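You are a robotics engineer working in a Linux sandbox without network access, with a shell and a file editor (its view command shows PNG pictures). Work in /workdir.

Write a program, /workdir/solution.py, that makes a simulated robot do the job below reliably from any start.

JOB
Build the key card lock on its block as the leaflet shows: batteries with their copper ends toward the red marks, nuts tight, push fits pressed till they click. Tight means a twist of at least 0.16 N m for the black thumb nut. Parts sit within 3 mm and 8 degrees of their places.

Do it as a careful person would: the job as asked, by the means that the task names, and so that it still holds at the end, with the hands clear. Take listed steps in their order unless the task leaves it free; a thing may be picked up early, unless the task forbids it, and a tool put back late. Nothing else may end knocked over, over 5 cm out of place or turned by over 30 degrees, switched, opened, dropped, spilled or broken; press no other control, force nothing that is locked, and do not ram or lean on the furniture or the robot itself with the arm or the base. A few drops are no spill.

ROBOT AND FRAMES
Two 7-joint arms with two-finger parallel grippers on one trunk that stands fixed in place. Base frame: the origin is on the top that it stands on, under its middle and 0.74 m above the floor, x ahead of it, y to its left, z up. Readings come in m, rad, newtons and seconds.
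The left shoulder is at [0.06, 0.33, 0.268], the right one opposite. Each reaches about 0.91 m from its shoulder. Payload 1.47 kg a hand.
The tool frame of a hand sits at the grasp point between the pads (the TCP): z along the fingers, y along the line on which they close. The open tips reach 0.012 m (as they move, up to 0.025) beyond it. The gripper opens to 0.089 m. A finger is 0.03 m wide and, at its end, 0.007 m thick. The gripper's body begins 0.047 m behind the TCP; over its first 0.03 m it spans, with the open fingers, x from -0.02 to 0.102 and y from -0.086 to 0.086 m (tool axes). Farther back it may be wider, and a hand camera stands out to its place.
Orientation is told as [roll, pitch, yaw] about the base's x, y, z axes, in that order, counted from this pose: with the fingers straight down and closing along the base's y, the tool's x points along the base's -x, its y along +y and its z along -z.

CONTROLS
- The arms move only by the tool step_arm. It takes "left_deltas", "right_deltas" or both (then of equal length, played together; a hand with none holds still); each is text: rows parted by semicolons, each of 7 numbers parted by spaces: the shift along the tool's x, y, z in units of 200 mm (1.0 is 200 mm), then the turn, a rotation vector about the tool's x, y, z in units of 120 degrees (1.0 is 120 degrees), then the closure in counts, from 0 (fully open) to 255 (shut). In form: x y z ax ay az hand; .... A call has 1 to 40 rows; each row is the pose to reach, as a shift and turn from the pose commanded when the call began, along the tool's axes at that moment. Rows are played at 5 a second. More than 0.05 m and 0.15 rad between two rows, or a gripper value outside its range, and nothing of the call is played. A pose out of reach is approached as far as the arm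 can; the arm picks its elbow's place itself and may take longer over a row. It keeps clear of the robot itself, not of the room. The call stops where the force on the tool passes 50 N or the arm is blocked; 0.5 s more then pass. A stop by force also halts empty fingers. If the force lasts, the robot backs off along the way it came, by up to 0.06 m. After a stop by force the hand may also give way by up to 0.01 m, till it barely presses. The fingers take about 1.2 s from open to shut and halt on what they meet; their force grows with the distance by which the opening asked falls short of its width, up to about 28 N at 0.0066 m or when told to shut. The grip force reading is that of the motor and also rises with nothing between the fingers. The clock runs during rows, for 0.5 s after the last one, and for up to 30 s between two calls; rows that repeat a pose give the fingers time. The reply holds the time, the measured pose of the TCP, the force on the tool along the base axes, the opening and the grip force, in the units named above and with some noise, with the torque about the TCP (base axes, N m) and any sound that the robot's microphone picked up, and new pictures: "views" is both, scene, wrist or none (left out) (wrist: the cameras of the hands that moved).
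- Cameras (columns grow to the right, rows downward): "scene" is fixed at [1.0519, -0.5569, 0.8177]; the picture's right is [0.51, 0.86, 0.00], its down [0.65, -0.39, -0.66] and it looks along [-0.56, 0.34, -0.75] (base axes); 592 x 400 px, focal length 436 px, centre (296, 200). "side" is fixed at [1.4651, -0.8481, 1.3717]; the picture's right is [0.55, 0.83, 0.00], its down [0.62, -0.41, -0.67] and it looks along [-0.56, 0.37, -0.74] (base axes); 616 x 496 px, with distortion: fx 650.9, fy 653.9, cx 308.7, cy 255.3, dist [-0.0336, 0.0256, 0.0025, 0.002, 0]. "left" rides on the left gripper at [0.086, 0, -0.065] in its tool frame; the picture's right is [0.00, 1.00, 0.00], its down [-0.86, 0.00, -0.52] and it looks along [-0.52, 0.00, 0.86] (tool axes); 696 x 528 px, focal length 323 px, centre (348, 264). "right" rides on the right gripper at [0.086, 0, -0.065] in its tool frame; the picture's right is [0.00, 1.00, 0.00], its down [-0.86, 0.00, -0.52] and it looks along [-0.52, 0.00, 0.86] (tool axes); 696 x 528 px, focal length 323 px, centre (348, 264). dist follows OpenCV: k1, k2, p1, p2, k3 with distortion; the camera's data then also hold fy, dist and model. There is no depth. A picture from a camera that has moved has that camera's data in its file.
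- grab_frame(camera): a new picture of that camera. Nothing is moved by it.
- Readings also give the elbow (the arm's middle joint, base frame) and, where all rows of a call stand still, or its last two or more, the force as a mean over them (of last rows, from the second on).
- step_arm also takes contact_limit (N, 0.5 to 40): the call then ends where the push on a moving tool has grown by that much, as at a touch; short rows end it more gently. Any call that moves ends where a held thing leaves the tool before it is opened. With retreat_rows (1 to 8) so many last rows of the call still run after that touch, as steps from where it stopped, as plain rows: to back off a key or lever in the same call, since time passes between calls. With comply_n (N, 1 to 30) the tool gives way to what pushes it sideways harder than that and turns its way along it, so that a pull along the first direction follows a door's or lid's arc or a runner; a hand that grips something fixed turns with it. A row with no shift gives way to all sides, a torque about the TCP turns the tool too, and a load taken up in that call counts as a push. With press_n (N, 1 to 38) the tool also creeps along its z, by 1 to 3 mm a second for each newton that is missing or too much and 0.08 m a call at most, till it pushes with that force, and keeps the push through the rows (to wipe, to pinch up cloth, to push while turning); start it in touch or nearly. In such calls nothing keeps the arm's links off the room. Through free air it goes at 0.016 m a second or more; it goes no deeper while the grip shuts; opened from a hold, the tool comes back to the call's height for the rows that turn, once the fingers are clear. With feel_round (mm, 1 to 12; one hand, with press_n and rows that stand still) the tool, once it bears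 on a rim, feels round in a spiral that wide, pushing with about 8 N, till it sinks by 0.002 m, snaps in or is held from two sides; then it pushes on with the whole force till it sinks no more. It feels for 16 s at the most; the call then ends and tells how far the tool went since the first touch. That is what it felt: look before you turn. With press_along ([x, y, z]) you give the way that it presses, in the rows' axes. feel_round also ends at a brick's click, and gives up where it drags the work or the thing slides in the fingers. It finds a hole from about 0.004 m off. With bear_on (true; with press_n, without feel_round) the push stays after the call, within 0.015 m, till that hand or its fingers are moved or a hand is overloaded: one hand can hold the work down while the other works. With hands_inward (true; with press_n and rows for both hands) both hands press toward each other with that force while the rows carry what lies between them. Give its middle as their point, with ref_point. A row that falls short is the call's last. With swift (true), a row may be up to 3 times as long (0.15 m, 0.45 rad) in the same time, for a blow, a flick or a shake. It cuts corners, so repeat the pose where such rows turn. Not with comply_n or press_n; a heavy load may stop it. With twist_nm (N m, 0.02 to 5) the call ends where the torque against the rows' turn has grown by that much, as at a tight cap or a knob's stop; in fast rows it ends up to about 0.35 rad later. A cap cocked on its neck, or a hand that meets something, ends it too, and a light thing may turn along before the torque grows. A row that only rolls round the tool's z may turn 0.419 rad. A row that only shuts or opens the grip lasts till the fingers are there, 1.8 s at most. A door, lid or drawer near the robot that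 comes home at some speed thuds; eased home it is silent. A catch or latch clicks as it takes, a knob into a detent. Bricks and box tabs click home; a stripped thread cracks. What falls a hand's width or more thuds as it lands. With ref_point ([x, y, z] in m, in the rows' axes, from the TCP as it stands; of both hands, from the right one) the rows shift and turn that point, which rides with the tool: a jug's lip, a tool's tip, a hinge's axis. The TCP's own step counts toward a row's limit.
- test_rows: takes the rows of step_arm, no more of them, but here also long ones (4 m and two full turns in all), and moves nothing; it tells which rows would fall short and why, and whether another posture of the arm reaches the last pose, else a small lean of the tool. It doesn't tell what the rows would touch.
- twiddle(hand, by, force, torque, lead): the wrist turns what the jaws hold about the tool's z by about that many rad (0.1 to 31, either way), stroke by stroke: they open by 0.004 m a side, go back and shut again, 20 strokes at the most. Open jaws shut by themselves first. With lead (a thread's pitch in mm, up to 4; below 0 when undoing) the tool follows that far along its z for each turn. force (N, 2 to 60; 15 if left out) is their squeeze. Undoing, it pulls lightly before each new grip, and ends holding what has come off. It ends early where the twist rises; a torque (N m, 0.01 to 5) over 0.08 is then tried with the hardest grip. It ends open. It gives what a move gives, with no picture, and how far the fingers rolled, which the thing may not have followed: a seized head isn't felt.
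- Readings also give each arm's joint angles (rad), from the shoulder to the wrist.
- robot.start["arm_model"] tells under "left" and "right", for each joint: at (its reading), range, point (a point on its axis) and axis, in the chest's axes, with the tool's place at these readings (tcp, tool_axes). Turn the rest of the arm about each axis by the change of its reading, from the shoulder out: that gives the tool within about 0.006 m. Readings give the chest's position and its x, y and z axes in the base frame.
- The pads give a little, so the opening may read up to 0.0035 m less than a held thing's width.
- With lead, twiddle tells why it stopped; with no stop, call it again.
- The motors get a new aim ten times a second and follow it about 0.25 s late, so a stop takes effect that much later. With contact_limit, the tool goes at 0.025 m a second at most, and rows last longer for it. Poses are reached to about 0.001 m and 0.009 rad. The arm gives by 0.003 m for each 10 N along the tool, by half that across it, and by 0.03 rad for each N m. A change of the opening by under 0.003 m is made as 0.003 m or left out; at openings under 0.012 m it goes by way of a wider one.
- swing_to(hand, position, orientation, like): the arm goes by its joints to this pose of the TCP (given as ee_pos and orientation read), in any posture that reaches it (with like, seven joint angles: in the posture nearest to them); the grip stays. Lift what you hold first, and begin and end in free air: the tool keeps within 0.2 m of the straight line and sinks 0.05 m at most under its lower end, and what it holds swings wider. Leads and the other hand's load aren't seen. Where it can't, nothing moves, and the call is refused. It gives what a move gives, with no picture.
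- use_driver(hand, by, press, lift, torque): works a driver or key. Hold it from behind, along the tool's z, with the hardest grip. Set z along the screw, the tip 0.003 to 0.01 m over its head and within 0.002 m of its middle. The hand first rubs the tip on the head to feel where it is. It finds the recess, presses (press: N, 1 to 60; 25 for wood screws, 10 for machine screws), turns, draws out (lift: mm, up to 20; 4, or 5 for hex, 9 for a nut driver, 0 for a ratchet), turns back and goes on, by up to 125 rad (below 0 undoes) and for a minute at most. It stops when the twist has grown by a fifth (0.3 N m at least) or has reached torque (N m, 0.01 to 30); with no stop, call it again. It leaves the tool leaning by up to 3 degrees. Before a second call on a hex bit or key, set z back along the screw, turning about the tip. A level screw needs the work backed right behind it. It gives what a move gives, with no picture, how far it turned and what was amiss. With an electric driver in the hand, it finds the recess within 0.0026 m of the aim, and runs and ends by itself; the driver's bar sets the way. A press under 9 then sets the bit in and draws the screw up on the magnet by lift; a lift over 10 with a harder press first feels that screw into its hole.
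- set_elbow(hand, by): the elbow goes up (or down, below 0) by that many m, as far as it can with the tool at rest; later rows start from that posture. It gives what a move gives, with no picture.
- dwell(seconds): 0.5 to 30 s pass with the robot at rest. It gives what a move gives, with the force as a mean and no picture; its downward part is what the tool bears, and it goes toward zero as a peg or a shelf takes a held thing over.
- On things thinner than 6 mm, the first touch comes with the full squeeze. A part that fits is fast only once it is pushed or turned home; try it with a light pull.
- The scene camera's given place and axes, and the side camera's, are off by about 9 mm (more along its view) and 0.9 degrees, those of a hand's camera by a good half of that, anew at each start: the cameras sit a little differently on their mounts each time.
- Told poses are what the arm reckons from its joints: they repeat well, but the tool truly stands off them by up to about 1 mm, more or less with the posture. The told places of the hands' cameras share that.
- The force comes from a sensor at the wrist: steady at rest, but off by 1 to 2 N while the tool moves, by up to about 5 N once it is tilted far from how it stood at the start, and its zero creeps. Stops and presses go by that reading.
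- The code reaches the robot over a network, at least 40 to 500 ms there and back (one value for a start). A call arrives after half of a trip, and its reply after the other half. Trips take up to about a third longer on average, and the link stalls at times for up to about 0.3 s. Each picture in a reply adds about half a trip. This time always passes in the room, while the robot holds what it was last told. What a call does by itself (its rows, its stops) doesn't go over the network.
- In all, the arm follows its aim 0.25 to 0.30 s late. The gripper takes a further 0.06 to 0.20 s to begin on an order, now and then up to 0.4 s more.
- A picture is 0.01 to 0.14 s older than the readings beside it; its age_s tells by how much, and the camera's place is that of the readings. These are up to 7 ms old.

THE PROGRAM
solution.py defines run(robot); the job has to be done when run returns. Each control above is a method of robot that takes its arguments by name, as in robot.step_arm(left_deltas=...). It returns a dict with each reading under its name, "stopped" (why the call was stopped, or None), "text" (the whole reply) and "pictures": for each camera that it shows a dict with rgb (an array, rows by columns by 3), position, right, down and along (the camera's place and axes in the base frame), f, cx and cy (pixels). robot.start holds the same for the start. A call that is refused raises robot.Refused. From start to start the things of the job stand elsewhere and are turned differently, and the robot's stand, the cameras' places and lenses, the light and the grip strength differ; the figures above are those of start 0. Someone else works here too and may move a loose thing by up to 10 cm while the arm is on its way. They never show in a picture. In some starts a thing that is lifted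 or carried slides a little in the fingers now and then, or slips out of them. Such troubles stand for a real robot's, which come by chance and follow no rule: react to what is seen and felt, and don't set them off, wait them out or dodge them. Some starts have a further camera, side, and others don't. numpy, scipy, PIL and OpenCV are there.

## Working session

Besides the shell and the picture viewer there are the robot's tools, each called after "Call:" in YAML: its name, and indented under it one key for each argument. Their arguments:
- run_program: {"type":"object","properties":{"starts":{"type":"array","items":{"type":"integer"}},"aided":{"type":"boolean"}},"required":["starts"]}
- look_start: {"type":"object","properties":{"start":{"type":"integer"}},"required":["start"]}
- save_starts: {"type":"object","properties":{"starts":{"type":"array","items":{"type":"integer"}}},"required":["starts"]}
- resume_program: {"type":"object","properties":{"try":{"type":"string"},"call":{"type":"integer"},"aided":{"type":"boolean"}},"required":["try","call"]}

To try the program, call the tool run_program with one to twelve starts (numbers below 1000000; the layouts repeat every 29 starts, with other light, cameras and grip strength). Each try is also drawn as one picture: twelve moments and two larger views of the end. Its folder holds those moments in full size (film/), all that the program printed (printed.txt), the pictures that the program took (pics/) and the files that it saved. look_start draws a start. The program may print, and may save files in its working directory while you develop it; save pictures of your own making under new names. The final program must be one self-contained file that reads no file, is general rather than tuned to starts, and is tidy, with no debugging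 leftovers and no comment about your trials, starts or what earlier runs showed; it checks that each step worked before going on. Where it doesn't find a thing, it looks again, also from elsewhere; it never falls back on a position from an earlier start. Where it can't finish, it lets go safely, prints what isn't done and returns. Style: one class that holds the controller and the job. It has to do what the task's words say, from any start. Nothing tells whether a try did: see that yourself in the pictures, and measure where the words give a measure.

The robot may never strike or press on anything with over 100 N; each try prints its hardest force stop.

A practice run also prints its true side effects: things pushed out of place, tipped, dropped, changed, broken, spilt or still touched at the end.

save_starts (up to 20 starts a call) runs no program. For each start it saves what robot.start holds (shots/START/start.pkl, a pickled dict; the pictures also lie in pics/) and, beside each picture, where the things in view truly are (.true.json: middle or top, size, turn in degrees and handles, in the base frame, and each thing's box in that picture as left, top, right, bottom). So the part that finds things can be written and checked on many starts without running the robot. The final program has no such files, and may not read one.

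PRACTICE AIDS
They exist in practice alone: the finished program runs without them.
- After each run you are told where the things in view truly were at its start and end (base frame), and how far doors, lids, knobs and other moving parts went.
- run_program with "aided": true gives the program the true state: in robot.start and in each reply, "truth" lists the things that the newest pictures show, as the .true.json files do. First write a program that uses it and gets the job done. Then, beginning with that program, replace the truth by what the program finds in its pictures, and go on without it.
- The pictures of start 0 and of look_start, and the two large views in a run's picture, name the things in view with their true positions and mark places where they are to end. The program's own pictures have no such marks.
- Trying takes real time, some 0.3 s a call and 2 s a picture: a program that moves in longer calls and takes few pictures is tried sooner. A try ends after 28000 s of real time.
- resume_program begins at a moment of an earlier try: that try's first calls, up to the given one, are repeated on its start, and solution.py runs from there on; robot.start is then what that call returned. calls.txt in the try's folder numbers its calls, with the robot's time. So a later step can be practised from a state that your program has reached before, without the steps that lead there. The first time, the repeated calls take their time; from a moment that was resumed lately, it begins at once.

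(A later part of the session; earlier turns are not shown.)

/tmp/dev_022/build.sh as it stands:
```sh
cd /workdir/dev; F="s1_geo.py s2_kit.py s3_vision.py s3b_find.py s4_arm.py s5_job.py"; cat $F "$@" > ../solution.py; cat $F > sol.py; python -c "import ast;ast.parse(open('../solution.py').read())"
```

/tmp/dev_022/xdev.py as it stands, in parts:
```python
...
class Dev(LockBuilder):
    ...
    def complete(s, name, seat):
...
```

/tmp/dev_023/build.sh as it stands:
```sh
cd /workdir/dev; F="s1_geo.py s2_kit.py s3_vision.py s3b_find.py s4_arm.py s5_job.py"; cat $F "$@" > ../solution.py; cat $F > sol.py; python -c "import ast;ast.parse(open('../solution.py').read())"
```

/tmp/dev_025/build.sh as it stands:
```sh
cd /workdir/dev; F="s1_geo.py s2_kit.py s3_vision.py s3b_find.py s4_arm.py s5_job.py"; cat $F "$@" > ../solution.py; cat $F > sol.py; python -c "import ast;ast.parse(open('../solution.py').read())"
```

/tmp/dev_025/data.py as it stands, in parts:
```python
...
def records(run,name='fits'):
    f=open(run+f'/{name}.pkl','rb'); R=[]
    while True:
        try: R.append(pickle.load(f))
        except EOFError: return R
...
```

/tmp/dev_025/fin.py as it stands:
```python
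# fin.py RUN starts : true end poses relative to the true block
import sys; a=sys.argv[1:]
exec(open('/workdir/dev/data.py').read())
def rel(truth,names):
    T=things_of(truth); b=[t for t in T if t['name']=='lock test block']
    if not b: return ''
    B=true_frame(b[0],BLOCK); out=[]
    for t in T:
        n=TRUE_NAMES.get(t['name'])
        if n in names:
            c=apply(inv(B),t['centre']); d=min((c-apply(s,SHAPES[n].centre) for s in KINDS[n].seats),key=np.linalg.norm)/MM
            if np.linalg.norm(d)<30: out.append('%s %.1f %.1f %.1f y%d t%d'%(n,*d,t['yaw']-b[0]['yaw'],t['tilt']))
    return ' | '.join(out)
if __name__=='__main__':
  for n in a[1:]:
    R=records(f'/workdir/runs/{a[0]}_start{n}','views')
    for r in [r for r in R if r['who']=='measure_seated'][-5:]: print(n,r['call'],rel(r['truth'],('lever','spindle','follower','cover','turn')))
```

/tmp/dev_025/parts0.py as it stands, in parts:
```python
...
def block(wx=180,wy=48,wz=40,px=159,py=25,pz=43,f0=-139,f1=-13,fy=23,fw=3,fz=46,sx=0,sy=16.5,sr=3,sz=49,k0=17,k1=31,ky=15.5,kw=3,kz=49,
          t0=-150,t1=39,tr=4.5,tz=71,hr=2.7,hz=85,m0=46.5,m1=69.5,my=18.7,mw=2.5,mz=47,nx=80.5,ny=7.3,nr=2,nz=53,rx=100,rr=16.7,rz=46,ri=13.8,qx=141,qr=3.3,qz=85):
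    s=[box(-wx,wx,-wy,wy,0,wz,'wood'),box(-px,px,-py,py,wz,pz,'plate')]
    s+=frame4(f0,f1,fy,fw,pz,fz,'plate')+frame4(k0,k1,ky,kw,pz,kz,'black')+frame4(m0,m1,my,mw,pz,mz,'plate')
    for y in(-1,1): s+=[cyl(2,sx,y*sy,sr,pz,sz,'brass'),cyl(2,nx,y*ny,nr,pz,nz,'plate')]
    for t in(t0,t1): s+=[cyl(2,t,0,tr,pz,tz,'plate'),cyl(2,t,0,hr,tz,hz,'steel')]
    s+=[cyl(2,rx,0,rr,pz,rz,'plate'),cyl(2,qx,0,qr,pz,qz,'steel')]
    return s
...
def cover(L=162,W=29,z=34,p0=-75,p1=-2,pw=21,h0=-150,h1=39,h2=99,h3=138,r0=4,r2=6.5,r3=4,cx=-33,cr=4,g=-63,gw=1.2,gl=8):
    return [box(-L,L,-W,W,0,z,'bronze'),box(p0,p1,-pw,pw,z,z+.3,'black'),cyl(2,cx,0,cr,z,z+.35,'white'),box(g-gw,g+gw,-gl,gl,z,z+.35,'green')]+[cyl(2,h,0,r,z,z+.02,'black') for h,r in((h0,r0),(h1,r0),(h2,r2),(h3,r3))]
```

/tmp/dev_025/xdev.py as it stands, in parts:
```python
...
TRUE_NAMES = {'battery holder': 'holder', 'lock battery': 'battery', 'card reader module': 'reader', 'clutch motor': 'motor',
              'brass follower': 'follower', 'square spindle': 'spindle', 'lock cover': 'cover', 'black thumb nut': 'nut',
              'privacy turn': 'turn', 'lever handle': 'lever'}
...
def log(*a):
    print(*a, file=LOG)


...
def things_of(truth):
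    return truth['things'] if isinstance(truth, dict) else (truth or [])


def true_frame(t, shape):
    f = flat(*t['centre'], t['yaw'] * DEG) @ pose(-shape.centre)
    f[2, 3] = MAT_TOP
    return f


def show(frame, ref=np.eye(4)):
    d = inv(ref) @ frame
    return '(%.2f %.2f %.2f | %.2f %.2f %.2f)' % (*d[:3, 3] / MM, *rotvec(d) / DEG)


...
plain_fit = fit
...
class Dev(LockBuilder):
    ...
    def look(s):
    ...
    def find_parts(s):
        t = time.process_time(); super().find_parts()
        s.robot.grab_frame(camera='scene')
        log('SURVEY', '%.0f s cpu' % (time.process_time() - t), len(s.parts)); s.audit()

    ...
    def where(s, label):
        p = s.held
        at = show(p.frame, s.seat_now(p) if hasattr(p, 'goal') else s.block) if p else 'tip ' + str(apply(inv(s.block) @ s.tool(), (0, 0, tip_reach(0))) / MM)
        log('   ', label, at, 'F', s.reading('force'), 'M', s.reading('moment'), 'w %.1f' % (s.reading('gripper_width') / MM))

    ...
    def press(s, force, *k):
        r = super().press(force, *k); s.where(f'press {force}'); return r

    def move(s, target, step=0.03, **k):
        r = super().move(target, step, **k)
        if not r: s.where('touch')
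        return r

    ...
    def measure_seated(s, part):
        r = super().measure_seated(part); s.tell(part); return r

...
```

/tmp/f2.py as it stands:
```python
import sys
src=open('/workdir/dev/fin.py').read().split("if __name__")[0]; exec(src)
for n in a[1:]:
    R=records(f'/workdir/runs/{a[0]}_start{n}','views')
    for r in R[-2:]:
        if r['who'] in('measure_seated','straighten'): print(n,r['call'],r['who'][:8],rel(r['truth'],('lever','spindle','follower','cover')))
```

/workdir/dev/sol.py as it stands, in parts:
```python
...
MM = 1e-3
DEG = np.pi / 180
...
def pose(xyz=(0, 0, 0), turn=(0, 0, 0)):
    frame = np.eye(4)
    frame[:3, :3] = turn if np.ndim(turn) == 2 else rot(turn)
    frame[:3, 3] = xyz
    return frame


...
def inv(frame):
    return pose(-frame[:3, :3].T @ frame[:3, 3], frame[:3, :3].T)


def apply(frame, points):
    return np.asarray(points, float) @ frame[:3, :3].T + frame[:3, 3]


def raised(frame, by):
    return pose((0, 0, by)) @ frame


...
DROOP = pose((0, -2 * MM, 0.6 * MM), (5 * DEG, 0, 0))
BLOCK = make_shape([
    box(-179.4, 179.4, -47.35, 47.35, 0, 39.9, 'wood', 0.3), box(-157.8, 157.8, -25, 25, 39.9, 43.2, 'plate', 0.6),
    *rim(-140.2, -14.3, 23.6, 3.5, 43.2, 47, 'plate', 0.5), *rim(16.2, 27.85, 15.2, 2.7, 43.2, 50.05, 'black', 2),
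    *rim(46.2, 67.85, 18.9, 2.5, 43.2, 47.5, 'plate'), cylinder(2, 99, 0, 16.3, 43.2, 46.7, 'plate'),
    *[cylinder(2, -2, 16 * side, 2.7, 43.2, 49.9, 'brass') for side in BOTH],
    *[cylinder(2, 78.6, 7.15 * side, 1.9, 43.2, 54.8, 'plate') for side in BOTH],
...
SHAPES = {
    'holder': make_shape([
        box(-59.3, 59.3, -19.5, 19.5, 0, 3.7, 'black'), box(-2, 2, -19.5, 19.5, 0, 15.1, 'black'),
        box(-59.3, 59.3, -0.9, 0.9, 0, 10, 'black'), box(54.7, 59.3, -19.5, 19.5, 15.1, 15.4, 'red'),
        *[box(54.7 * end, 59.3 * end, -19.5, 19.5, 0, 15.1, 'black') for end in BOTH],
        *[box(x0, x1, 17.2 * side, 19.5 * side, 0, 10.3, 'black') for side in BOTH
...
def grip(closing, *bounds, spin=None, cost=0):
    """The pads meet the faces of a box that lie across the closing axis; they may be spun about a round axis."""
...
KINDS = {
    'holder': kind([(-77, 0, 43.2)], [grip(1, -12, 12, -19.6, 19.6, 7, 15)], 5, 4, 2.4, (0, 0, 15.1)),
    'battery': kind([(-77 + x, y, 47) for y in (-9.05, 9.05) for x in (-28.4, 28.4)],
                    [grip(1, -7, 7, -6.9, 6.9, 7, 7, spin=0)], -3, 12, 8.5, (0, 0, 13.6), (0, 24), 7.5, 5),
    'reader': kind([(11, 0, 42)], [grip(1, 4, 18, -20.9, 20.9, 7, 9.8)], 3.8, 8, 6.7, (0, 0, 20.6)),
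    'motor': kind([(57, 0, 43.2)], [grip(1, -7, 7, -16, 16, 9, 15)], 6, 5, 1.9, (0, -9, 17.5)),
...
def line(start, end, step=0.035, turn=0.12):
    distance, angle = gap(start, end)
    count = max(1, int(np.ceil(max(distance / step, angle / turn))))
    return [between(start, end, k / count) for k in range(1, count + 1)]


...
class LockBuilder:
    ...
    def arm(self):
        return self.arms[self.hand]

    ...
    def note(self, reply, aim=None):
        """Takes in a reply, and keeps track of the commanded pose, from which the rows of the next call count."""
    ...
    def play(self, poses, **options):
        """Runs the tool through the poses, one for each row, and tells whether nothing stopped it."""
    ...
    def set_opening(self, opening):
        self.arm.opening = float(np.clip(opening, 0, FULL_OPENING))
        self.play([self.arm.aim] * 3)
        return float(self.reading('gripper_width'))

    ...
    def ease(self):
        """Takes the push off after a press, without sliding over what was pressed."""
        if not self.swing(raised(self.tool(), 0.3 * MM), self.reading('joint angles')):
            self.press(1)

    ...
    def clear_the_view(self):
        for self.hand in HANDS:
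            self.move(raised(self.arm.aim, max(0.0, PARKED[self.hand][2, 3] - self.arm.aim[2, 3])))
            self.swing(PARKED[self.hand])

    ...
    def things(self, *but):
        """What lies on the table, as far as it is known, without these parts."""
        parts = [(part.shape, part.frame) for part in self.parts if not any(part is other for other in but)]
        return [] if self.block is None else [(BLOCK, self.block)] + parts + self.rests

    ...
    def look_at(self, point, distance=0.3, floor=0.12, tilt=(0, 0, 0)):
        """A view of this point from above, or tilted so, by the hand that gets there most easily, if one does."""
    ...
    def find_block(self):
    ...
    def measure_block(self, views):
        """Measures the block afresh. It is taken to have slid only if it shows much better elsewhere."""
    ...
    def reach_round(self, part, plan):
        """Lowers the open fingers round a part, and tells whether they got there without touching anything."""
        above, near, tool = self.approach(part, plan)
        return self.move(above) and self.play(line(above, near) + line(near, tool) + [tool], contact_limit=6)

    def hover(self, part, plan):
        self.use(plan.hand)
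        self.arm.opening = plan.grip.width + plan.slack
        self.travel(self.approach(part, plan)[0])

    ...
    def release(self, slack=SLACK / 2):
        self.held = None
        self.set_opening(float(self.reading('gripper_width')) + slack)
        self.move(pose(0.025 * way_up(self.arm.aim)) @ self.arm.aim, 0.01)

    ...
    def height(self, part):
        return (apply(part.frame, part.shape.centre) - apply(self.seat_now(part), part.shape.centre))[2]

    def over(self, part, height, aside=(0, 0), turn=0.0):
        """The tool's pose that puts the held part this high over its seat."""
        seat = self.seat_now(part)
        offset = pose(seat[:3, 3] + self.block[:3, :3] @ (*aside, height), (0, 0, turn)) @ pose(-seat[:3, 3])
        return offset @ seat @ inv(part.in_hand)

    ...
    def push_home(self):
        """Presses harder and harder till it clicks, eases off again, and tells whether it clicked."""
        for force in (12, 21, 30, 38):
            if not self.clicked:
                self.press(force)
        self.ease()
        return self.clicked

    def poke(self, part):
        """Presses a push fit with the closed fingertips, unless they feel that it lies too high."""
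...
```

```bash
cd /workdir; python3 /tmp/f2.py 021 1 2 4 5 6 7 9 20 22 24 26 2>&1 | tail -12; cat > /tmp/f3.py <<'EOF'
import sys
src=open('/workdir/dev/fin.py').read().split("if __name")[0]; exec(src)
for n in a[1:]:
    R=records(f'/workdir/runs/{a[0]}_start{n}','views')
    print(n,[ (r['call'],rel(r['truth'],('cover',))[6:]) for r in R if r['who']=='measure_seated'][-5:])
    r=[r for r in R if r['who']=='measure_seated'][-1]; print('    ',r['time'],rel(r['truth'],('lever','spindle','follower')))
EOF
python3 /tmp/f3.py 025 103 104 105 106 107 108 110 112 114 115; grep -n "cover" /tmp/dev_023/s2_kit.py /tmp/dev_023/s5_job.py
```

```text
2 580 measure_ follower -0.2 -0.5 0.3 y3 t3 | spindle -0.6 -2.1 0.8 y3 t6 | cover 0.0 0.0 -0.3 y0 t0 | lever 2.0 -6.4 -4.7 y3 t6
4 673 measure_ follower -0.8 -0.3 0.3 y-3 t2 | spindle -1.5 -1.9 0.8 y-3 t5 | cover 0.9 -1.1 -0.3 y0 t0 | lever -4.7 -5.2 -3.7 y-3 t5
20 473 measure_ follower 0.0 0.2 0.3 y0 t1 | spindle 1.4 -1.5 0.8 y0 t5 | cover 0.0 0.0 -0.3 y0 t0 | lever 1.0 -5.1 -3.7 y0 t5
22 749 measure_ follower -0.1 0.8 0.3 y2 t1 | spindle 0.0 -0.7 0.8 y2 t4 | cover -0.3 1.0 -0.3 y0 t0 | lever 1.0 -3.8 -3.7 y2 t4
26 503 measure_ follower -0.1 0.8 0.3 y-1 t1 | spindle -0.4 -0.7 0.8 y-1 t5 | cover 1.0 0.1 -0.3 y0 t0 | lever -2.0 -4.5 -3.7 y-1 t5
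103 [(295, '1.0 -0.0 -0.3 y-1 t0'), (327, '1.0 -0.0 -0.3 y0 t0'), (371, '1.0 -0.0 -0.3 y-1 t0'), (395, '1.0 -0.0 -0.3 y-1 t0'), (424, '1.0 -1.0 -0.3 y-1 t0')]
     938.9 follower 0.5 -0.6 0.3 y2 t2 | spindle 2.0 -1.8 0.8 y2 t6 | lever 5.1 -5.2 -3.7 y2 t6
104 [(341, '0.0 0.0 -0.3 y0 t0'), (373, '0.0 0.0 -0.3 y0 t0'), (404, '1.0 -0.1 -0.3 y0 t0'), (481, '0.0 0.0 -0.3 y0 t0'), (510, '-0.1 -1.0 -0.3 y0 t0')]
     1227.2 follower -0.2 0.5 0.3 y0 t2 | spindle 0.1 -1.9 0.8 y0 t6 | lever 0.5 -5.4 -4.7 y0 t6
105 [(296, '1.0 -0.2 -0.3 y0 t0'), (330, '1.0 -0.2 -0.3 y0 t0'), (361, '1.0 -0.2 -0.3 y0 t0'), (385, '1.2 0.7 -0.3 y0 t0'), (413, '1.0 -0.2 -0.3 y0 t0')]
     941.1 follower 0.9 -0.2 0.3 y1 t3 | spindle 2.2 -1.8 0.8 y1 t6 | lever 3.6 -5.8 -4.7 y1 t6
106 [(335, '-1.0 0.2 -0.3 y0 t0'), (373, '-1.2 -0.8 -0.3 y0 t0'), (404, '-1.2 -0.8 -0.3 y0 t0'), (429, '-1.2 -0.8 -0.3 y0 t0'), (459, '-1.2 -0.8 -0.3 y0 t0')]
     1030.3 follower 0.6 0.4 0.3 y-1 t2 | spindle 0.8 -1.8 0.8 y-1 t6 | lever -0.0 -6.1 -4.7 y-1 t6
107 [(297, '-0.1 -1.0 -0.3 y0 t0'), (333, '0.0 0.0 -0.3 y0 t0'), (364, '0.0 0.0 -0.3 y0 t0'), (387, '0.0 0.0 -0.3 y0 t0'), (415, '0.0 0.0 -0.3 y0 t0')]
     1084.4 follower -0.1 -0.8 0.3 y-1 t4 | spindle 0.3 -2.4 0.8 y0 t7 | lever -0.2 -7.0 -4.7 y0 t7
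108 [(285, '0.0 0.0 -0.3 y0 t0'), (317, '0.0 -0.0 -0.3 y0 t0'), (354, '0.0 -0.0 -0.3 y0 t0'), (383, '0.0 -0.0 -0.3 y0 t0'), (412, '0.0 -0.0 -0.3 y0 t0')]
     1023.0 follower 0.1 0.8 0.3 y2 t2 | spindle 1.3 -1.4 0.8 y2 t6 | lever 3.4 -4.9 -3.7 y2 t6
110 [(289, '1.0 -0.1 -0.3 y0 t0'), (321, '1.0 -0.1 -0.3 y-1 t0'), (400, '1.0 -0.1 -0.3 y0 t0'), (423, '1.0 -0.1 -0.3 y0 t0'), (451, '1.0 -0.1 -0.3 y0 t0')]
     1043.0 follower 0.3 0.6 0.3 y1 t2 | spindle 1.6 -1.3 0.8 y1 t6 | lever 3.3 -5.2 -4.7 y1 t6
112 [(304, '1.0 -0.0 -0.3 y0 t0'), (342, '1.0 -1.0 -0.3 y0 t0'), (379, '1.0 -0.0 -0.3 y0 t0'), (411, '1.0 -0.0 -0.3 y0 t0'), (439, '1.0 -0.0 -0.3 y0 t0')]
     1029.1 follower 0.5 0.4 0.3 y-2 t3 | spindle -0.0 -1.7 0.8 y-2 t7 | lever -0.9 -6.1 -4.7 y-2 t7
114 [(289, '0.0 0.0 -0.3 y0 t0'), (321, '0.0 0.0 -0.3 y0 t0'), (352, '0.0 0.0 -0.3 y0 t0'), (384, '0.0 0.0 -0.3 y0 t0'), (412, '0.0 0.0 -0.3 y0 t0')]
     988.9 follower 0.8 -0.2 0.3 y2 t4 | spindle 1.1 -2.7 0.8 y2 t7 | lever 3.7 -6.5 -5.7 y2 t7
115 [(308, '0.0 0.0 -0.3 y-1 t0'), (377, '0.0 0.0 -0.3 y0 t0'), (408, '0.0 0.0 -0.3 y0 t0'), (431, '0.0 0.0 -0.3 y0 t0'), (459, '0.0 0.0 -0.3 y0 t0')]
     1054.8 follower 0.5 -1.0 0.3 y0 t2 | spindle 1.0 -3.0 0.8 y0 t6 | lever 1.0 -6.3 -4.7 y0 t6
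/tmp/dev_023/s2_kit.py:45:    'cover': make_shape([
/tmp/dev_023/s2_kit.py:101:    'cover': kind([(0, 0, 40)], [grip(1, -12, 12, -29, 29, 14, 32)], 8, 55, 1.2),
/tmp/dev_023/s2_kit.py:106:EASIEST_SEEN_FIRST = 'cover', 'holder', 'lever', 'battery', 'reader', 'motor', 'follower', 'nut', 'turn', 'spindle'
/tmp/dev_023/s5_job.py:484:            sigmas = (0.3 * MM, 0, 2 * MM, 0, 0.01, 0.01 * (part.name == 'cover'))
/tmp/dev_023/s5_job.py:583:        """Holds a part just over its seat and measures both. The cover would hide the block, so it stays aside."""
/tmp/dev_023/s5_job.py:584:        self.travel(self.over(part, part.kind.entry + 0.012, (0, -0.11 if part.name == 'cover' else 0)))
/tmp/dev_023/s5_job.py:659:        """Takes up the play: the cover is set so that it props the spindle against the lever's weight, and the lever
/tmp/dev_023/s5_job.py:661:        if part.name == 'cover':
```

```bash
cd /workdir; sed -n 655,690p /tmp/dev_023/s5_job.py; cat dev/s3b_find.py | sed -n 95,170p; grep -n "^FREE\|^ON_TABLE" dev/*.py | head -3
```

```text
            self.move(pose(start - (0, 0, sunk), pointing(yaw_of(self.tool()) + np.pi)), 0.003)
        return False

    def straighten(self, part):
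        """Takes up the play: the cover is set so that it props the spindle against the lever's weight, and the lever
        is set square to the block."""
        if part.name == 'cover':
            self.move(self.over(part, self.height(part), (0, 0.0015)), 0.001)
        elif part.name == 'lever':
            turn = wrap(yaw_of(self.block) - yaw_of(part.frame))
            self.move(pose(part.frame[:3, 3], (0, 0, turn)) @ pose(-part.frame[:3, 3]) @ self.arm.aim, 0.001)

    def mount(self, name, seat):
        part = self.fetch(name, seat)
        self.line_up(part)
        self.insert(part)
        self.held = None
        self.straighten(part)
        fast = self.screw_down(part) if name == 'nut' else part.kind.button is None
        self.release(part.kind.slack)
        part.frame = self.seat_now(part)
        if part.kind.button is not None and not self.clicked:
            self.poke(part)
        if not (fast or self.clicked):
            self.lose(part, 'did not come fast')
        part.seat = part.goal
        return part
    for view in views:
        pixels = project(view, spots)
        clear, size = sample(view.clear, pixels), int(width / pixel_size(view, spots.mean(0))) + 1
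        shown = shown + clear * sample(cv2.blur(view.paints[paints].max(0), (size, size)), pixels)
        seen = seen + clear
    return spots[shown > 90 * seen]


def read_colours(views, scene, block):
    for view in views:
        view.clear = uncovered(view, scene)
        if view.paints is None:
            view.paints = paint_maps(view, block)


def judge(views, shape, frame, others, span, turn):
    """Refines a rough pose, and scores it by the edges and the colours that it explains."""
    frame = seek(views[0], shape, frame, others, span, turn)
    about = pose(apply(frame, shape.centre))
    frame = fit(views, shape, frame, others, about=about, windows=(4, 2.5, 1.5, 1)).frame
    fits = [fit([view], shape, frame, others, (MM, MM, 0, 0, 0, 0.03), about, (1.5, 1)) for view in views]
    weights = [sum(edges.weight.sum() for edges in found.matched) + 1e-9 for found in fits]
    share = np.average([found.share for found in fits], weights=weights)
    return SimpleNamespace(frame=frame, share=share, score=share + likeness(views, shape, frame)[0])


def loosen(views, shape, match, others):
    """A match with its height and tilt fitted too, if that explains the views clearly better."""
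    free = fit(views, shape, match.frame, others, FREE, pose(apply(match.frame, shape.centre)), (6, 4, 4, 2.5, 1.5, 1))
    loose = judge(views, shape, free.frame, others, MM, 0)
    return loose if loose.share > match.share + 0.08 else match


def search(views, shape, lie, area, others, count, alike=1):
    """The best matches of a shape that lies so, in any turn, the best first.

    The area is a frame with a range along its x and y. alike counts the turns in which the shape looks the same."""
    if not views:
        return []
    step, core = max(0.0025, 0.06 * shape.radius), apply(lie, shape.mid[shape.half.prod(1).argmax()])
    lie = pose(-core * (1, 1, 0)) @ lie
    spots = likely_spots(views, shape, apply(area[0], grid(*area[1:], step)) * (1, 1, 0) + core * (0, 0, 1))
    spots = spots[distances(others, spots) > 0.002]
    tiles, found = np.unique(np.floor(spots / max(0.1, shape.radius * 2)), axis=0, return_inverse=True)[1].ravel(), []
    for tile in np.unique(tiles):
        middle = spots[tiles == tile].mean(0)
        shifts = spots[tiles == tile] - middle
        near = best_views(views, middle + (shifts[:, None] + grid((-1, 1), (-1, 1), 1) * shape.radius / 2).reshape(-1, 3))
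        for turn in np.linspace(0, 2 * np.pi / alike, int(np.pi / alike * shape.radius / step) + 1, endpoint=False):
            frame = flat(*middle[:2], 0, turn) @ lie
            colour = likeness(near, shape, frame, shifts)
            good = np.flatnonzero(colour > max(0.15, 0.6 * colour.max()))
            matched = [visible_edges(view, shape, frame, [], most=80, hidden=False) for view in near if len(good)]
            scores = [edge_scores(edges, frame, shifts[good], 0.6 * step / pixel_size(edges.view, middle))
                      for edges in matched if len(edges.points) > 12]
            if scores:
                on, seen = np.sum(scores, axis=0)
                score = colour[good] + on / (seen + 3)
                found += [(score[k], pose(shifts[good[k]]) @ frame, near) for k in np.argsort(-score)[:12]]
    rough = []
    for _, frame, near in sorted(found, key=lambda entry: -entry[0]):
        if len(rough) < count and all(apart(shape, frame, other) > 0.4 * shape.radius or gap(frame, other)[1] > 1.2
                                      for other, _ in rough):
            rough.append((frame, near))
    matches = [judge(near, shape, frame, others, 0.2 * shape.radius, step / shape.radius) for frame, near in rough]
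    return sorted(matches, key=lambda match: -match.score)


def apart(shape, frame, other):
    return np.linalg.norm(apply(frame, shape.centre) - apply(other, shape.centre))


def around(point, reach):
    return pose(point), (-reach, reach), (-reach, reach)


dev/s3_vision.py:127:ON_TABLE = (0.02, 0.02, 0, 0, 0, 0.5)
dev/s3_vision.py:128:FREE = (0.01, 0.01, 0.01, 0.1, 0.1, 0.1)
dev/sol.py:519:ON_TABLE = (0.02, 0.02, 0, 0, 0, 0.5)
```

```bash
cd /workdir; cat > dev/x4.py <<'EOF'

def slot():
    for k in range(100):
        try: os.mkdir(f'/tmp/slots/{k}'); return k
        except FileExistsError: pass

class X(Dev):
    ingrip = shift = False
    def insert(s, part):
        super().insert(part)
        if part.name == 'cover' and s.shift:
            s.move(s.over(part, s.height(part), (0, 0.002)), 0.001); s.where('shifted')
        if part.name == 'lever' and s.ingrip:
            s.push_home()

    def gauge(s, label, go=True):
        lever = [p for p in s.parts if p.name == 'lever'][0]; cover = [p for p in s.parts if p.name == 'cover'][0]
        if go: s.move(raised(s.arm.aim, 0.03))
        views = s.look_at(apply(s.block, (0.099, -0.03, 0.09)), 0.19, 0.15, s.block[:3, :3] @ (0, -0.7, 0)) if go else [s.look()]
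        lever.frame = s.block @ lever.seat @ DROOP
        s.measure_block(views)
        c = plain_fit(views, cover.shape, s.block @ cover.seat, s.things(cover), (0.002, 0.002, 0, 0, 0, 0.01))
        f = plain_fit(views, lever.shape, lever.frame, s.things(lever), (0.002, 0.003, 0.001, 0.1, 0.01, 0.05))
        T = things_of(s.robot.truth); b = [t for t in T if t['name'] == 'lock test block'][0]; out = []
        for t in T:
            n = TRUE_NAMES.get(t['name'])
            if n in ('follower', 'spindle', 'cover', 'lever'):
                d = (apply(inv(true_frame(b, BLOCK)), t['centre']) - apply(KINDS[n].seats[0], SHAPES[n].centre)) / MM
                out.append('%s %.1f %.1f %.1f y%d t%d' % (n[0], *d, t['yaw'] - b['yaw'], t['tilt']) + (' %s' % t['foot_top_z'] if n == 'lever' else ''))
        log('GAUGE', label, show(f.frame, s.block @ lever.seat), 'cov %.1f' % (apply(inv(s.block) @ c.frame, (0.099, 0, 0))[1] / MM), '|'.join(out))

    def lift(s, lever, tilt, y):
        lever.frame = s.block @ lever.seat @ pose((0, -2.5 * MM, 0.8 * MM), (6 * DEG, 0, 0))
        plan = s.plan(lever, [lever.frame], 0)
        s.hover(lever, plan); s.measure_block([s.look()])
        if s.reach_round(lever, plan):
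            s.set_opening(plan.grip.width - 0.006)
            s.play(line(s.arm.aim, s.block @ lever.seat @ pose((0, y * MM, 0), (tilt * DEG, 0, 0)) @ plan.grasp, 0.001, 0.01)); s.play([s.arm.aim] * 2); s.where('lifted')
        s.release()

def run(robot):
    import traceback
    try:
        k = slot() % 5; d = X(robot); d.ingrip, d.shift = k in (1, 3), k in (2, 3)
        if k == 4: KINDS['lever'].button[1] = 0.005
        log('VARIANT', 'ABCDE'[k])
        d.clear_the_view(); d.find_block(); d.find_parts()
        for name in ('follower', 'spindle', 'cover', 'nut', 'lever'):
            lever = d.complete(name, KINDS[name].seats[-1]); d.measure_seated(lever)
        d.gauge('first'); d.note(d.robot.dwell(seconds=20)); d.gauge('wait ', False)
        d.lift(lever, 0, 1.5); d.gauge('lift0')
        d.clicked = False; KINDS['lever'].button[1] = 0; d.push_home = lambda: (d.press(15), d.press(30), d.ease())
        d.poke(lever); d.gauge('poked')
        d.lift(lever, 3, 0.5); d.gauge('lift3'); d.note(d.robot.dwell(seconds=20)); d.gauge('wait ', False)
        log('END', d.reply['time_s'])
    except Exception:
        log(traceback.format_exc()); print('EXC')
EOF
rm -rf /tmp/slots; mkdir -m 777 /tmp/slots; sh dev/build.sh xdev.py x4.py
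```

```text
(no output)
```

Call:
run_program:
  starts: [116,117,118,119,120]
  aided: true

```text
start 116: the program ran to its end; ended at 596 s after 228 calls; force stops 0; side effects: none; picture: runs/026_start116/film.png
truly, at the start (base frame, m): lock test block middle [0.581, -0.098, 0.051], turned 8.0 degrees; brass follower middle [0.822, -0.091, 0.015], turned -12.0 degrees; square spindle middle [0.84, -0.176, 0.033], turned 8.0 degrees; lock cover middle [0.598, -0.213, 0.025], turned 8.0 degrees; battery holder middle [0.321, -0.292, 0.016], turned 12.0 degrees; lock battery middle [0.258, -0.173, 0.015], turned 8.0 degrees; lock battery middle [0.342, -0.161, 0.015], turned -172.0 degrees; lock battery middle [0.266, -0.228, 0.015], turned -172.0 degrees; lock battery middle [0.35, -0.215, 0.015], turned 8.0 degrees; card reader module middle [0.472, -0.316, 0.019], turned 8.0 degrees; clutch motor middle [0.55, -0.304, 0.017], turned 78.0 degrees; black thumb nut middle [0.634, -0.292, 0.015], turned 8.0 degrees; black thumb nut middle [0.696, -0.283, 0.015], turned 8.0 degrees; lever handle middle [0.909, -0.135, 0.029], turned 8.0 degrees; privacy turn middle [0.763, -0.273, 0.02], turned 38.0 degrees; door lock leaflet middle [0.492, 0.119, 0.133], turned 5.0 degrees
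truly, at the end (base frame, m): lock test block middle [0.581, -0.098, 0.051], turned 8.0 degrees; brass follower middle [0.673, -0.084, 0.058], turned 8.0 degrees; square spindle middle [0.679, -0.085, 0.077], turned 8.0 degrees; lock cover middle [0.581, -0.098, 0.065], turned 8.0 degrees; battery holder middle [0.321, -0.292, 0.016], turned 12.0 degrees; lock battery middle [0.258, -0.173, 0.015], turned 8.0 degrees; lock battery middle [0.342, -0.161, 0.015], turned -172.0 degrees; lock battery middle [0.266, -0.227, 0.015], turned -172.0 degrees; lock battery middle [0.35, -0.215, 0.015], turned 8.0 degrees; card reader module middle [0.472, -0.316, 0.019], turned 8.0 degrees; clutch motor middle [0.55, -0.304, 0.017], turned 78.0 degrees; black thumb nut middle [0.619, -0.092, 0.089], turned -10.0 degrees; black thumb nut middle [0.696, -0.283, 0.015], turned 8.0 degrees; lever handle middle [0.686, -0.136, 0.1], turned 8.0 degrees; privacy turn middle [0.763, -0.273, 0.02], turned 38.0 degrees; door lock kit board middle [0.592, -0.172, 0.016], turned 8.0 degrees

start 117: the program ran to its end; ended at 613 s after 225 calls; force stops 0; side effects: none; picture: runs/026_start117/film.png
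truly, at the start (base frame, m): lock test block middle [0.526, -0.096, 0.051], turned 9.0 degrees; brass follower middle [0.767, -0.085, 0.015], turned -11.0 degrees; square spindle middle [0.786, -0.17, 0.033], turned 9.0 degrees; lock cover middle [0.545, -0.211, 0.025], turned 9.0 degrees; battery holder middle [0.27, -0.295, 0.016], turned 13.0 degrees; lock battery middle [0.205, -0.178, 0.015], turned 9.0 degrees; lock battery middle [0.288, -0.164, 0.015], turned -171.0 degrees; lock battery middle [0.213, -0.232, 0.015], turned -171.0 degrees; lock battery middle [0.297, -0.218, 0.015], turned 9.0 degrees; card reader module middle [0.421, -0.316, 0.019], turned 9.0 degrees; clutch motor middle [0.499, -0.303, 0.017], turned 79.0 degrees; black thumb nut middle [0.583, -0.289, 0.015], turned 9.0 degrees; black thumb nut middle [0.644, -0.279, 0.015], turned 9.0 degrees; lever handle middle [0.855, -0.127, 0.029], turned 9.0 degrees; privacy turn middle [0.711, -0.268, 0.02], turned 39.0 degrees; door lock leaflet middle [0.503, 0.139, 0.133], turned 6.0 degrees
truly, at the end (base frame, m): lock test block middle [0.526, -0.096, 0.051], turned 9.0 degrees; brass follower middle [0.618, -0.081, 0.058], turned 9.0 degrees; square spindle middle [0.624, -0.082, 0.077], turned 9.0 degrees; lock cover middle [0.526, -0.096, 0.065], turned 9.0 degrees; battery holder middle [0.27, -0.295, 0.016], turned 13.0 degrees; lock battery middle [0.205, -0.178, 0.015], turned 9.0 degrees; lock battery middle [0.288, -0.164, 0.015], turned -171.0 degrees; lock battery middle [0.213, -0.232, 0.015], turned -171.0 degrees; lock battery middle [0.298, -0.218, 0.015], turned 9.0 degrees; card reader module middle [0.421, -0.316, 0.019], turned 9.0 degrees; clutch motor middle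 [0.499, -0.303, 0.017], turned 79.0 degrees; black thumb nut middle [0.564, -0.09, 0.089], turned -1.0 degrees; black thumb nut middle [0.644, -0.279, 0.015], turned 9.0 degrees; lever handle middle [0.632, -0.133, 0.099], turned 9.0 degrees; privacy turn middle [0.711, -0.268, 0.02], turned 39.0 degrees; door lock kit board middle [0.538, -0.17, 0.016], turned 9.0 degrees

start 118: the program ran to its end; ended at 649 s after 295 calls; force stops 0; side effects: none; picture: runs/026_start118/film.png
truly, at the start (base frame, m): lock test block middle [0.574, -0.222, 0.051], turned -4.0 degrees; brass follower middle [0.811, -0.267, 0.015], turned -24.0 degrees; square spindle middle [0.81, -0.354, 0.033], turned -4.0 degrees; lock cover middle [0.565, -0.338, 0.025], turned -4.0 degrees; battery holder middle [0.278, -0.355, 0.016], turned 0.0 degrees; lock battery middle [0.243, -0.225, 0.015], turned -4.0 degrees; lock battery middle [0.328, -0.232, 0.015], turned 176.0 degrees; lock battery middle [0.239, -0.28, 0.015], turned 176.0 degrees; lock battery middle [0.324, -0.286, 0.015], turned -4.0 degrees; card reader module middle [0.421, -0.411, 0.019], turned -4.0 degrees; clutch motor middle [0.5, -0.417, 0.017], turned 66.0 degrees; black thumb nut middle [0.584, -0.423, 0.015], turned -4.0 degrees; black thumb nut middle [0.646, -0.427, 0.015], turned -4.0 degrees; lever handle middle [0.887, -0.329, 0.029], turned -4.0 degrees; privacy turn middle [0.714, -0.432, 0.02], turned 26.0 degrees; door lock leaflet middle [0.664, 0.002, 0.133], turned -9.0 degrees
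truly, at the end (base frame, m): lock test block middle [0.574, -0.222, 0.051], turned -4.0 degrees; brass follower middle [0.668, -0.229, 0.058], turned -4.0 degrees; square spindle middle [0.673, -0.231, 0.077], turned -4.0 degrees; lock cover middle [0.575, -0.222, 0.065], turned -5.0 degrees; battery holder middle [0.279, -0.355, 0.016], turned 0.0 degrees; lock battery middle [0.243, -0.225, 0.015], turned -4.0 degrees; lock battery middle [0.328, -0.232, 0.015], turned 176.0 degrees; lock battery middle [0.239, -0.28, 0.015], turned 176.0 degrees; lock battery middle [0.324, -0.286, 0.015], turned -4.0 degrees; card reader module middle [0.421, -0.411, 0.019], turned -4.0 degrees; clutch motor middle [0.5, -0.417, 0.017], turned 66.0 degrees; black thumb nut middle [0.613, -0.225, 0.089], turned -22.0 degrees; black thumb nut middle [0.646, -0.427, 0.015], turned -4.0 degrees; lever handle middle [0.669, -0.282, 0.099], turned -4.0 degrees; privacy turn middle [0.714, -0.433, 0.02], turned 26.0 degrees; door lock kit board middle [0.569, -0.296, 0.016], turned -4.0 degrees
Looking again, since the follower slipped out.

start 119: the program ran to its end; ended at 739 s after 327 calls; force stops 0; side effects: none; picture: runs/026_start119/film.png
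truly, at the start (base frame, m): lock test block middle [0.555, -0.109, 0.051], turned 10.0 degrees; brass follower middle [0.796, -0.097, 0.015], turned -10.0 degrees; square spindle middle [0.816, -0.182, 0.033], turned 10.0 degrees; lock cover middle [0.574, -0.224, 0.025], turned 10.0 degrees; battery holder middle [0.3, -0.309, 0.016], turned 14.0 degrees; lock battery middle [0.234, -0.191, 0.015], turned 10.0 degrees; lock battery middle [0.318, -0.177, 0.015], turned -170.0 degrees; lock battery middle [0.243, -0.245, 0.015], turned -170.0 degrees; lock battery middle [0.327, -0.231, 0.015], turned 10.0 degrees; card reader module middle [0.451, -0.329, 0.019], turned 10.0 degrees; clutch motor middle [0.529, -0.316, 0.017], turned 80.0 degrees; black thumb nut middle [0.613, -0.302, 0.015], turned 10.0 degrees; black thumb nut middle [0.674, -0.291, 0.015], turned 10.0 degrees; lever handle middle [0.884, -0.139, 0.029], turned 10.0 degrees; privacy turn middle [0.741, -0.28, 0.02], turned 40.0 degrees; door lock leaflet middle [0.501, 0.142, 0.133], turned 0.0 degrees
truly, at the end (base frame, m): lock test block middle [0.555, -0.109, 0.051], turned 9.0 degrees; brass follower middle [0.648, -0.094, 0.058], turned 10.0 degrees; square spindle middle [0.653, -0.093, 0.076], turned 10.0 degrees; lock cover middle [0.555, -0.108, 0.065], turned 9.0 degrees; battery holder middle [0.3, -0.309, 0.016], turned 14.0 degrees; lock battery middle [0.234, -0.191, 0.015], turned 10.0 degrees; lock battery middle [0.318, -0.177, 0.015], turned -170.0 degrees; lock battery middle [0.243, -0.245, 0.015], turned -170.0 degrees; lock battery middle [0.327, -0.231, 0.015], turned 10.0 degrees; card reader module middle [0.451, -0.329, 0.019], turned 10.0 degrees; clutch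 motor middle [0.529, -0.316, 0.017], turned 80.0 degrees; black thumb nut middle [0.593, -0.102, 0.089], turned -8.0 degrees; black thumb nut middle [0.674, -0.292, 0.015], turned 10.0 degrees; lever handle middle [0.904, -0.139, 0.019], turned 112.0 degrees; privacy turn middle [0.741, -0.28, 0.02], turned 40.0 degrees; door lock kit board middle [0.567, -0.183, 0.016], turned 10.0 degrees
Looking again, since the lever slipped out.
Looking again, since the lever cannot be gripped where it seems to lie.
Looking again, since the lever cannot be gripped where it seems to lie.
Looking again, since the lever cannot be gripped where it seems to lie.
EXC

start 120: the program ran to its end; ended at 614 s after 230 calls; force stops 0; side effects: none; picture: runs/026_start120/film.png
truly, at the start (base frame, m): lock test block middle [0.559, -0.105, 0.051], turned 7.0 degrees; brass follower middle [0.8, -0.106, 0.015], turned -13.0 degrees; square spindle middle [0.815, -0.192, 0.033], turned 7.0 degrees; lock cover middle [0.572, -0.222, 0.025], turned 7.0 degrees; battery holder middle [0.293, -0.292, 0.016], turned 11.0 degrees; lock battery middle [0.234, -0.171, 0.015], turned 7.0 degrees; lock battery middle [0.319, -0.162, 0.015], turned -173.0 degrees; lock battery middle [0.24, -0.226, 0.015], turned -173.0 degrees; lock battery middle [0.325, -0.216, 0.015], turned 7.0 degrees; card reader module middle [0.444, -0.32, 0.019], turned 7.0 degrees; clutch motor middle [0.522, -0.311, 0.017], turned 77.0 degrees; black thumb nut middle [0.607, -0.301, 0.015], turned 7.0 degrees; black thumb nut middle [0.668, -0.294, 0.015], turned 7.0 degrees; lever handle middle [0.886, -0.152, 0.029], turned 7.0 degrees; privacy turn middle [0.736, -0.286, 0.02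], turned 37.0 degrees; door lock leaflet middle [0.584, 0.161, 0.133], turned 0.0 degrees
truly, at the end (base frame, m): lock test block middle [0.559, -0.106, 0.051], turned 7.0 degrees; brass follower middle [0.652, -0.095, 0.058], turned 6.0 degrees; square spindle middle [0.658, -0.096, 0.077], turned 6.0 degrees; lock cover middle [0.559, -0.105, 0.065], turned 7.0 degrees; battery holder middle [0.293, -0.292, 0.016], turned 11.0 degrees; lock battery middle [0.234, -0.171, 0.015], turned 7.0 degrees; lock battery middle [0.319, -0.162, 0.015], turned -173.0 degrees; lock battery middle [0.24, -0.226, 0.015], turned -173.0 degrees; lock battery middle [0.325, -0.216, 0.015], turned 7.0 degrees; card reader module middle [0.444, -0.32, 0.019], turned 7.0 degrees; clutch motor middle [0.522, -0.311, 0.017], turned 77.0 degrees; black thumb nut middle [0.597, -0.101, 0.089], turned -13.0 degrees; black thumb nut middle [0.668, -0.294, 0.015], turned 7.0 degrees; lever handle middle [0.663, -0.146, 0.1], turned 6.0 degrees; privacy turn middle [0.736, -0.286, 0.02], turned 37.0 degrees; door lock kit board middle [0.567, -0.18, 0.016], turned 7.0 degrees
```

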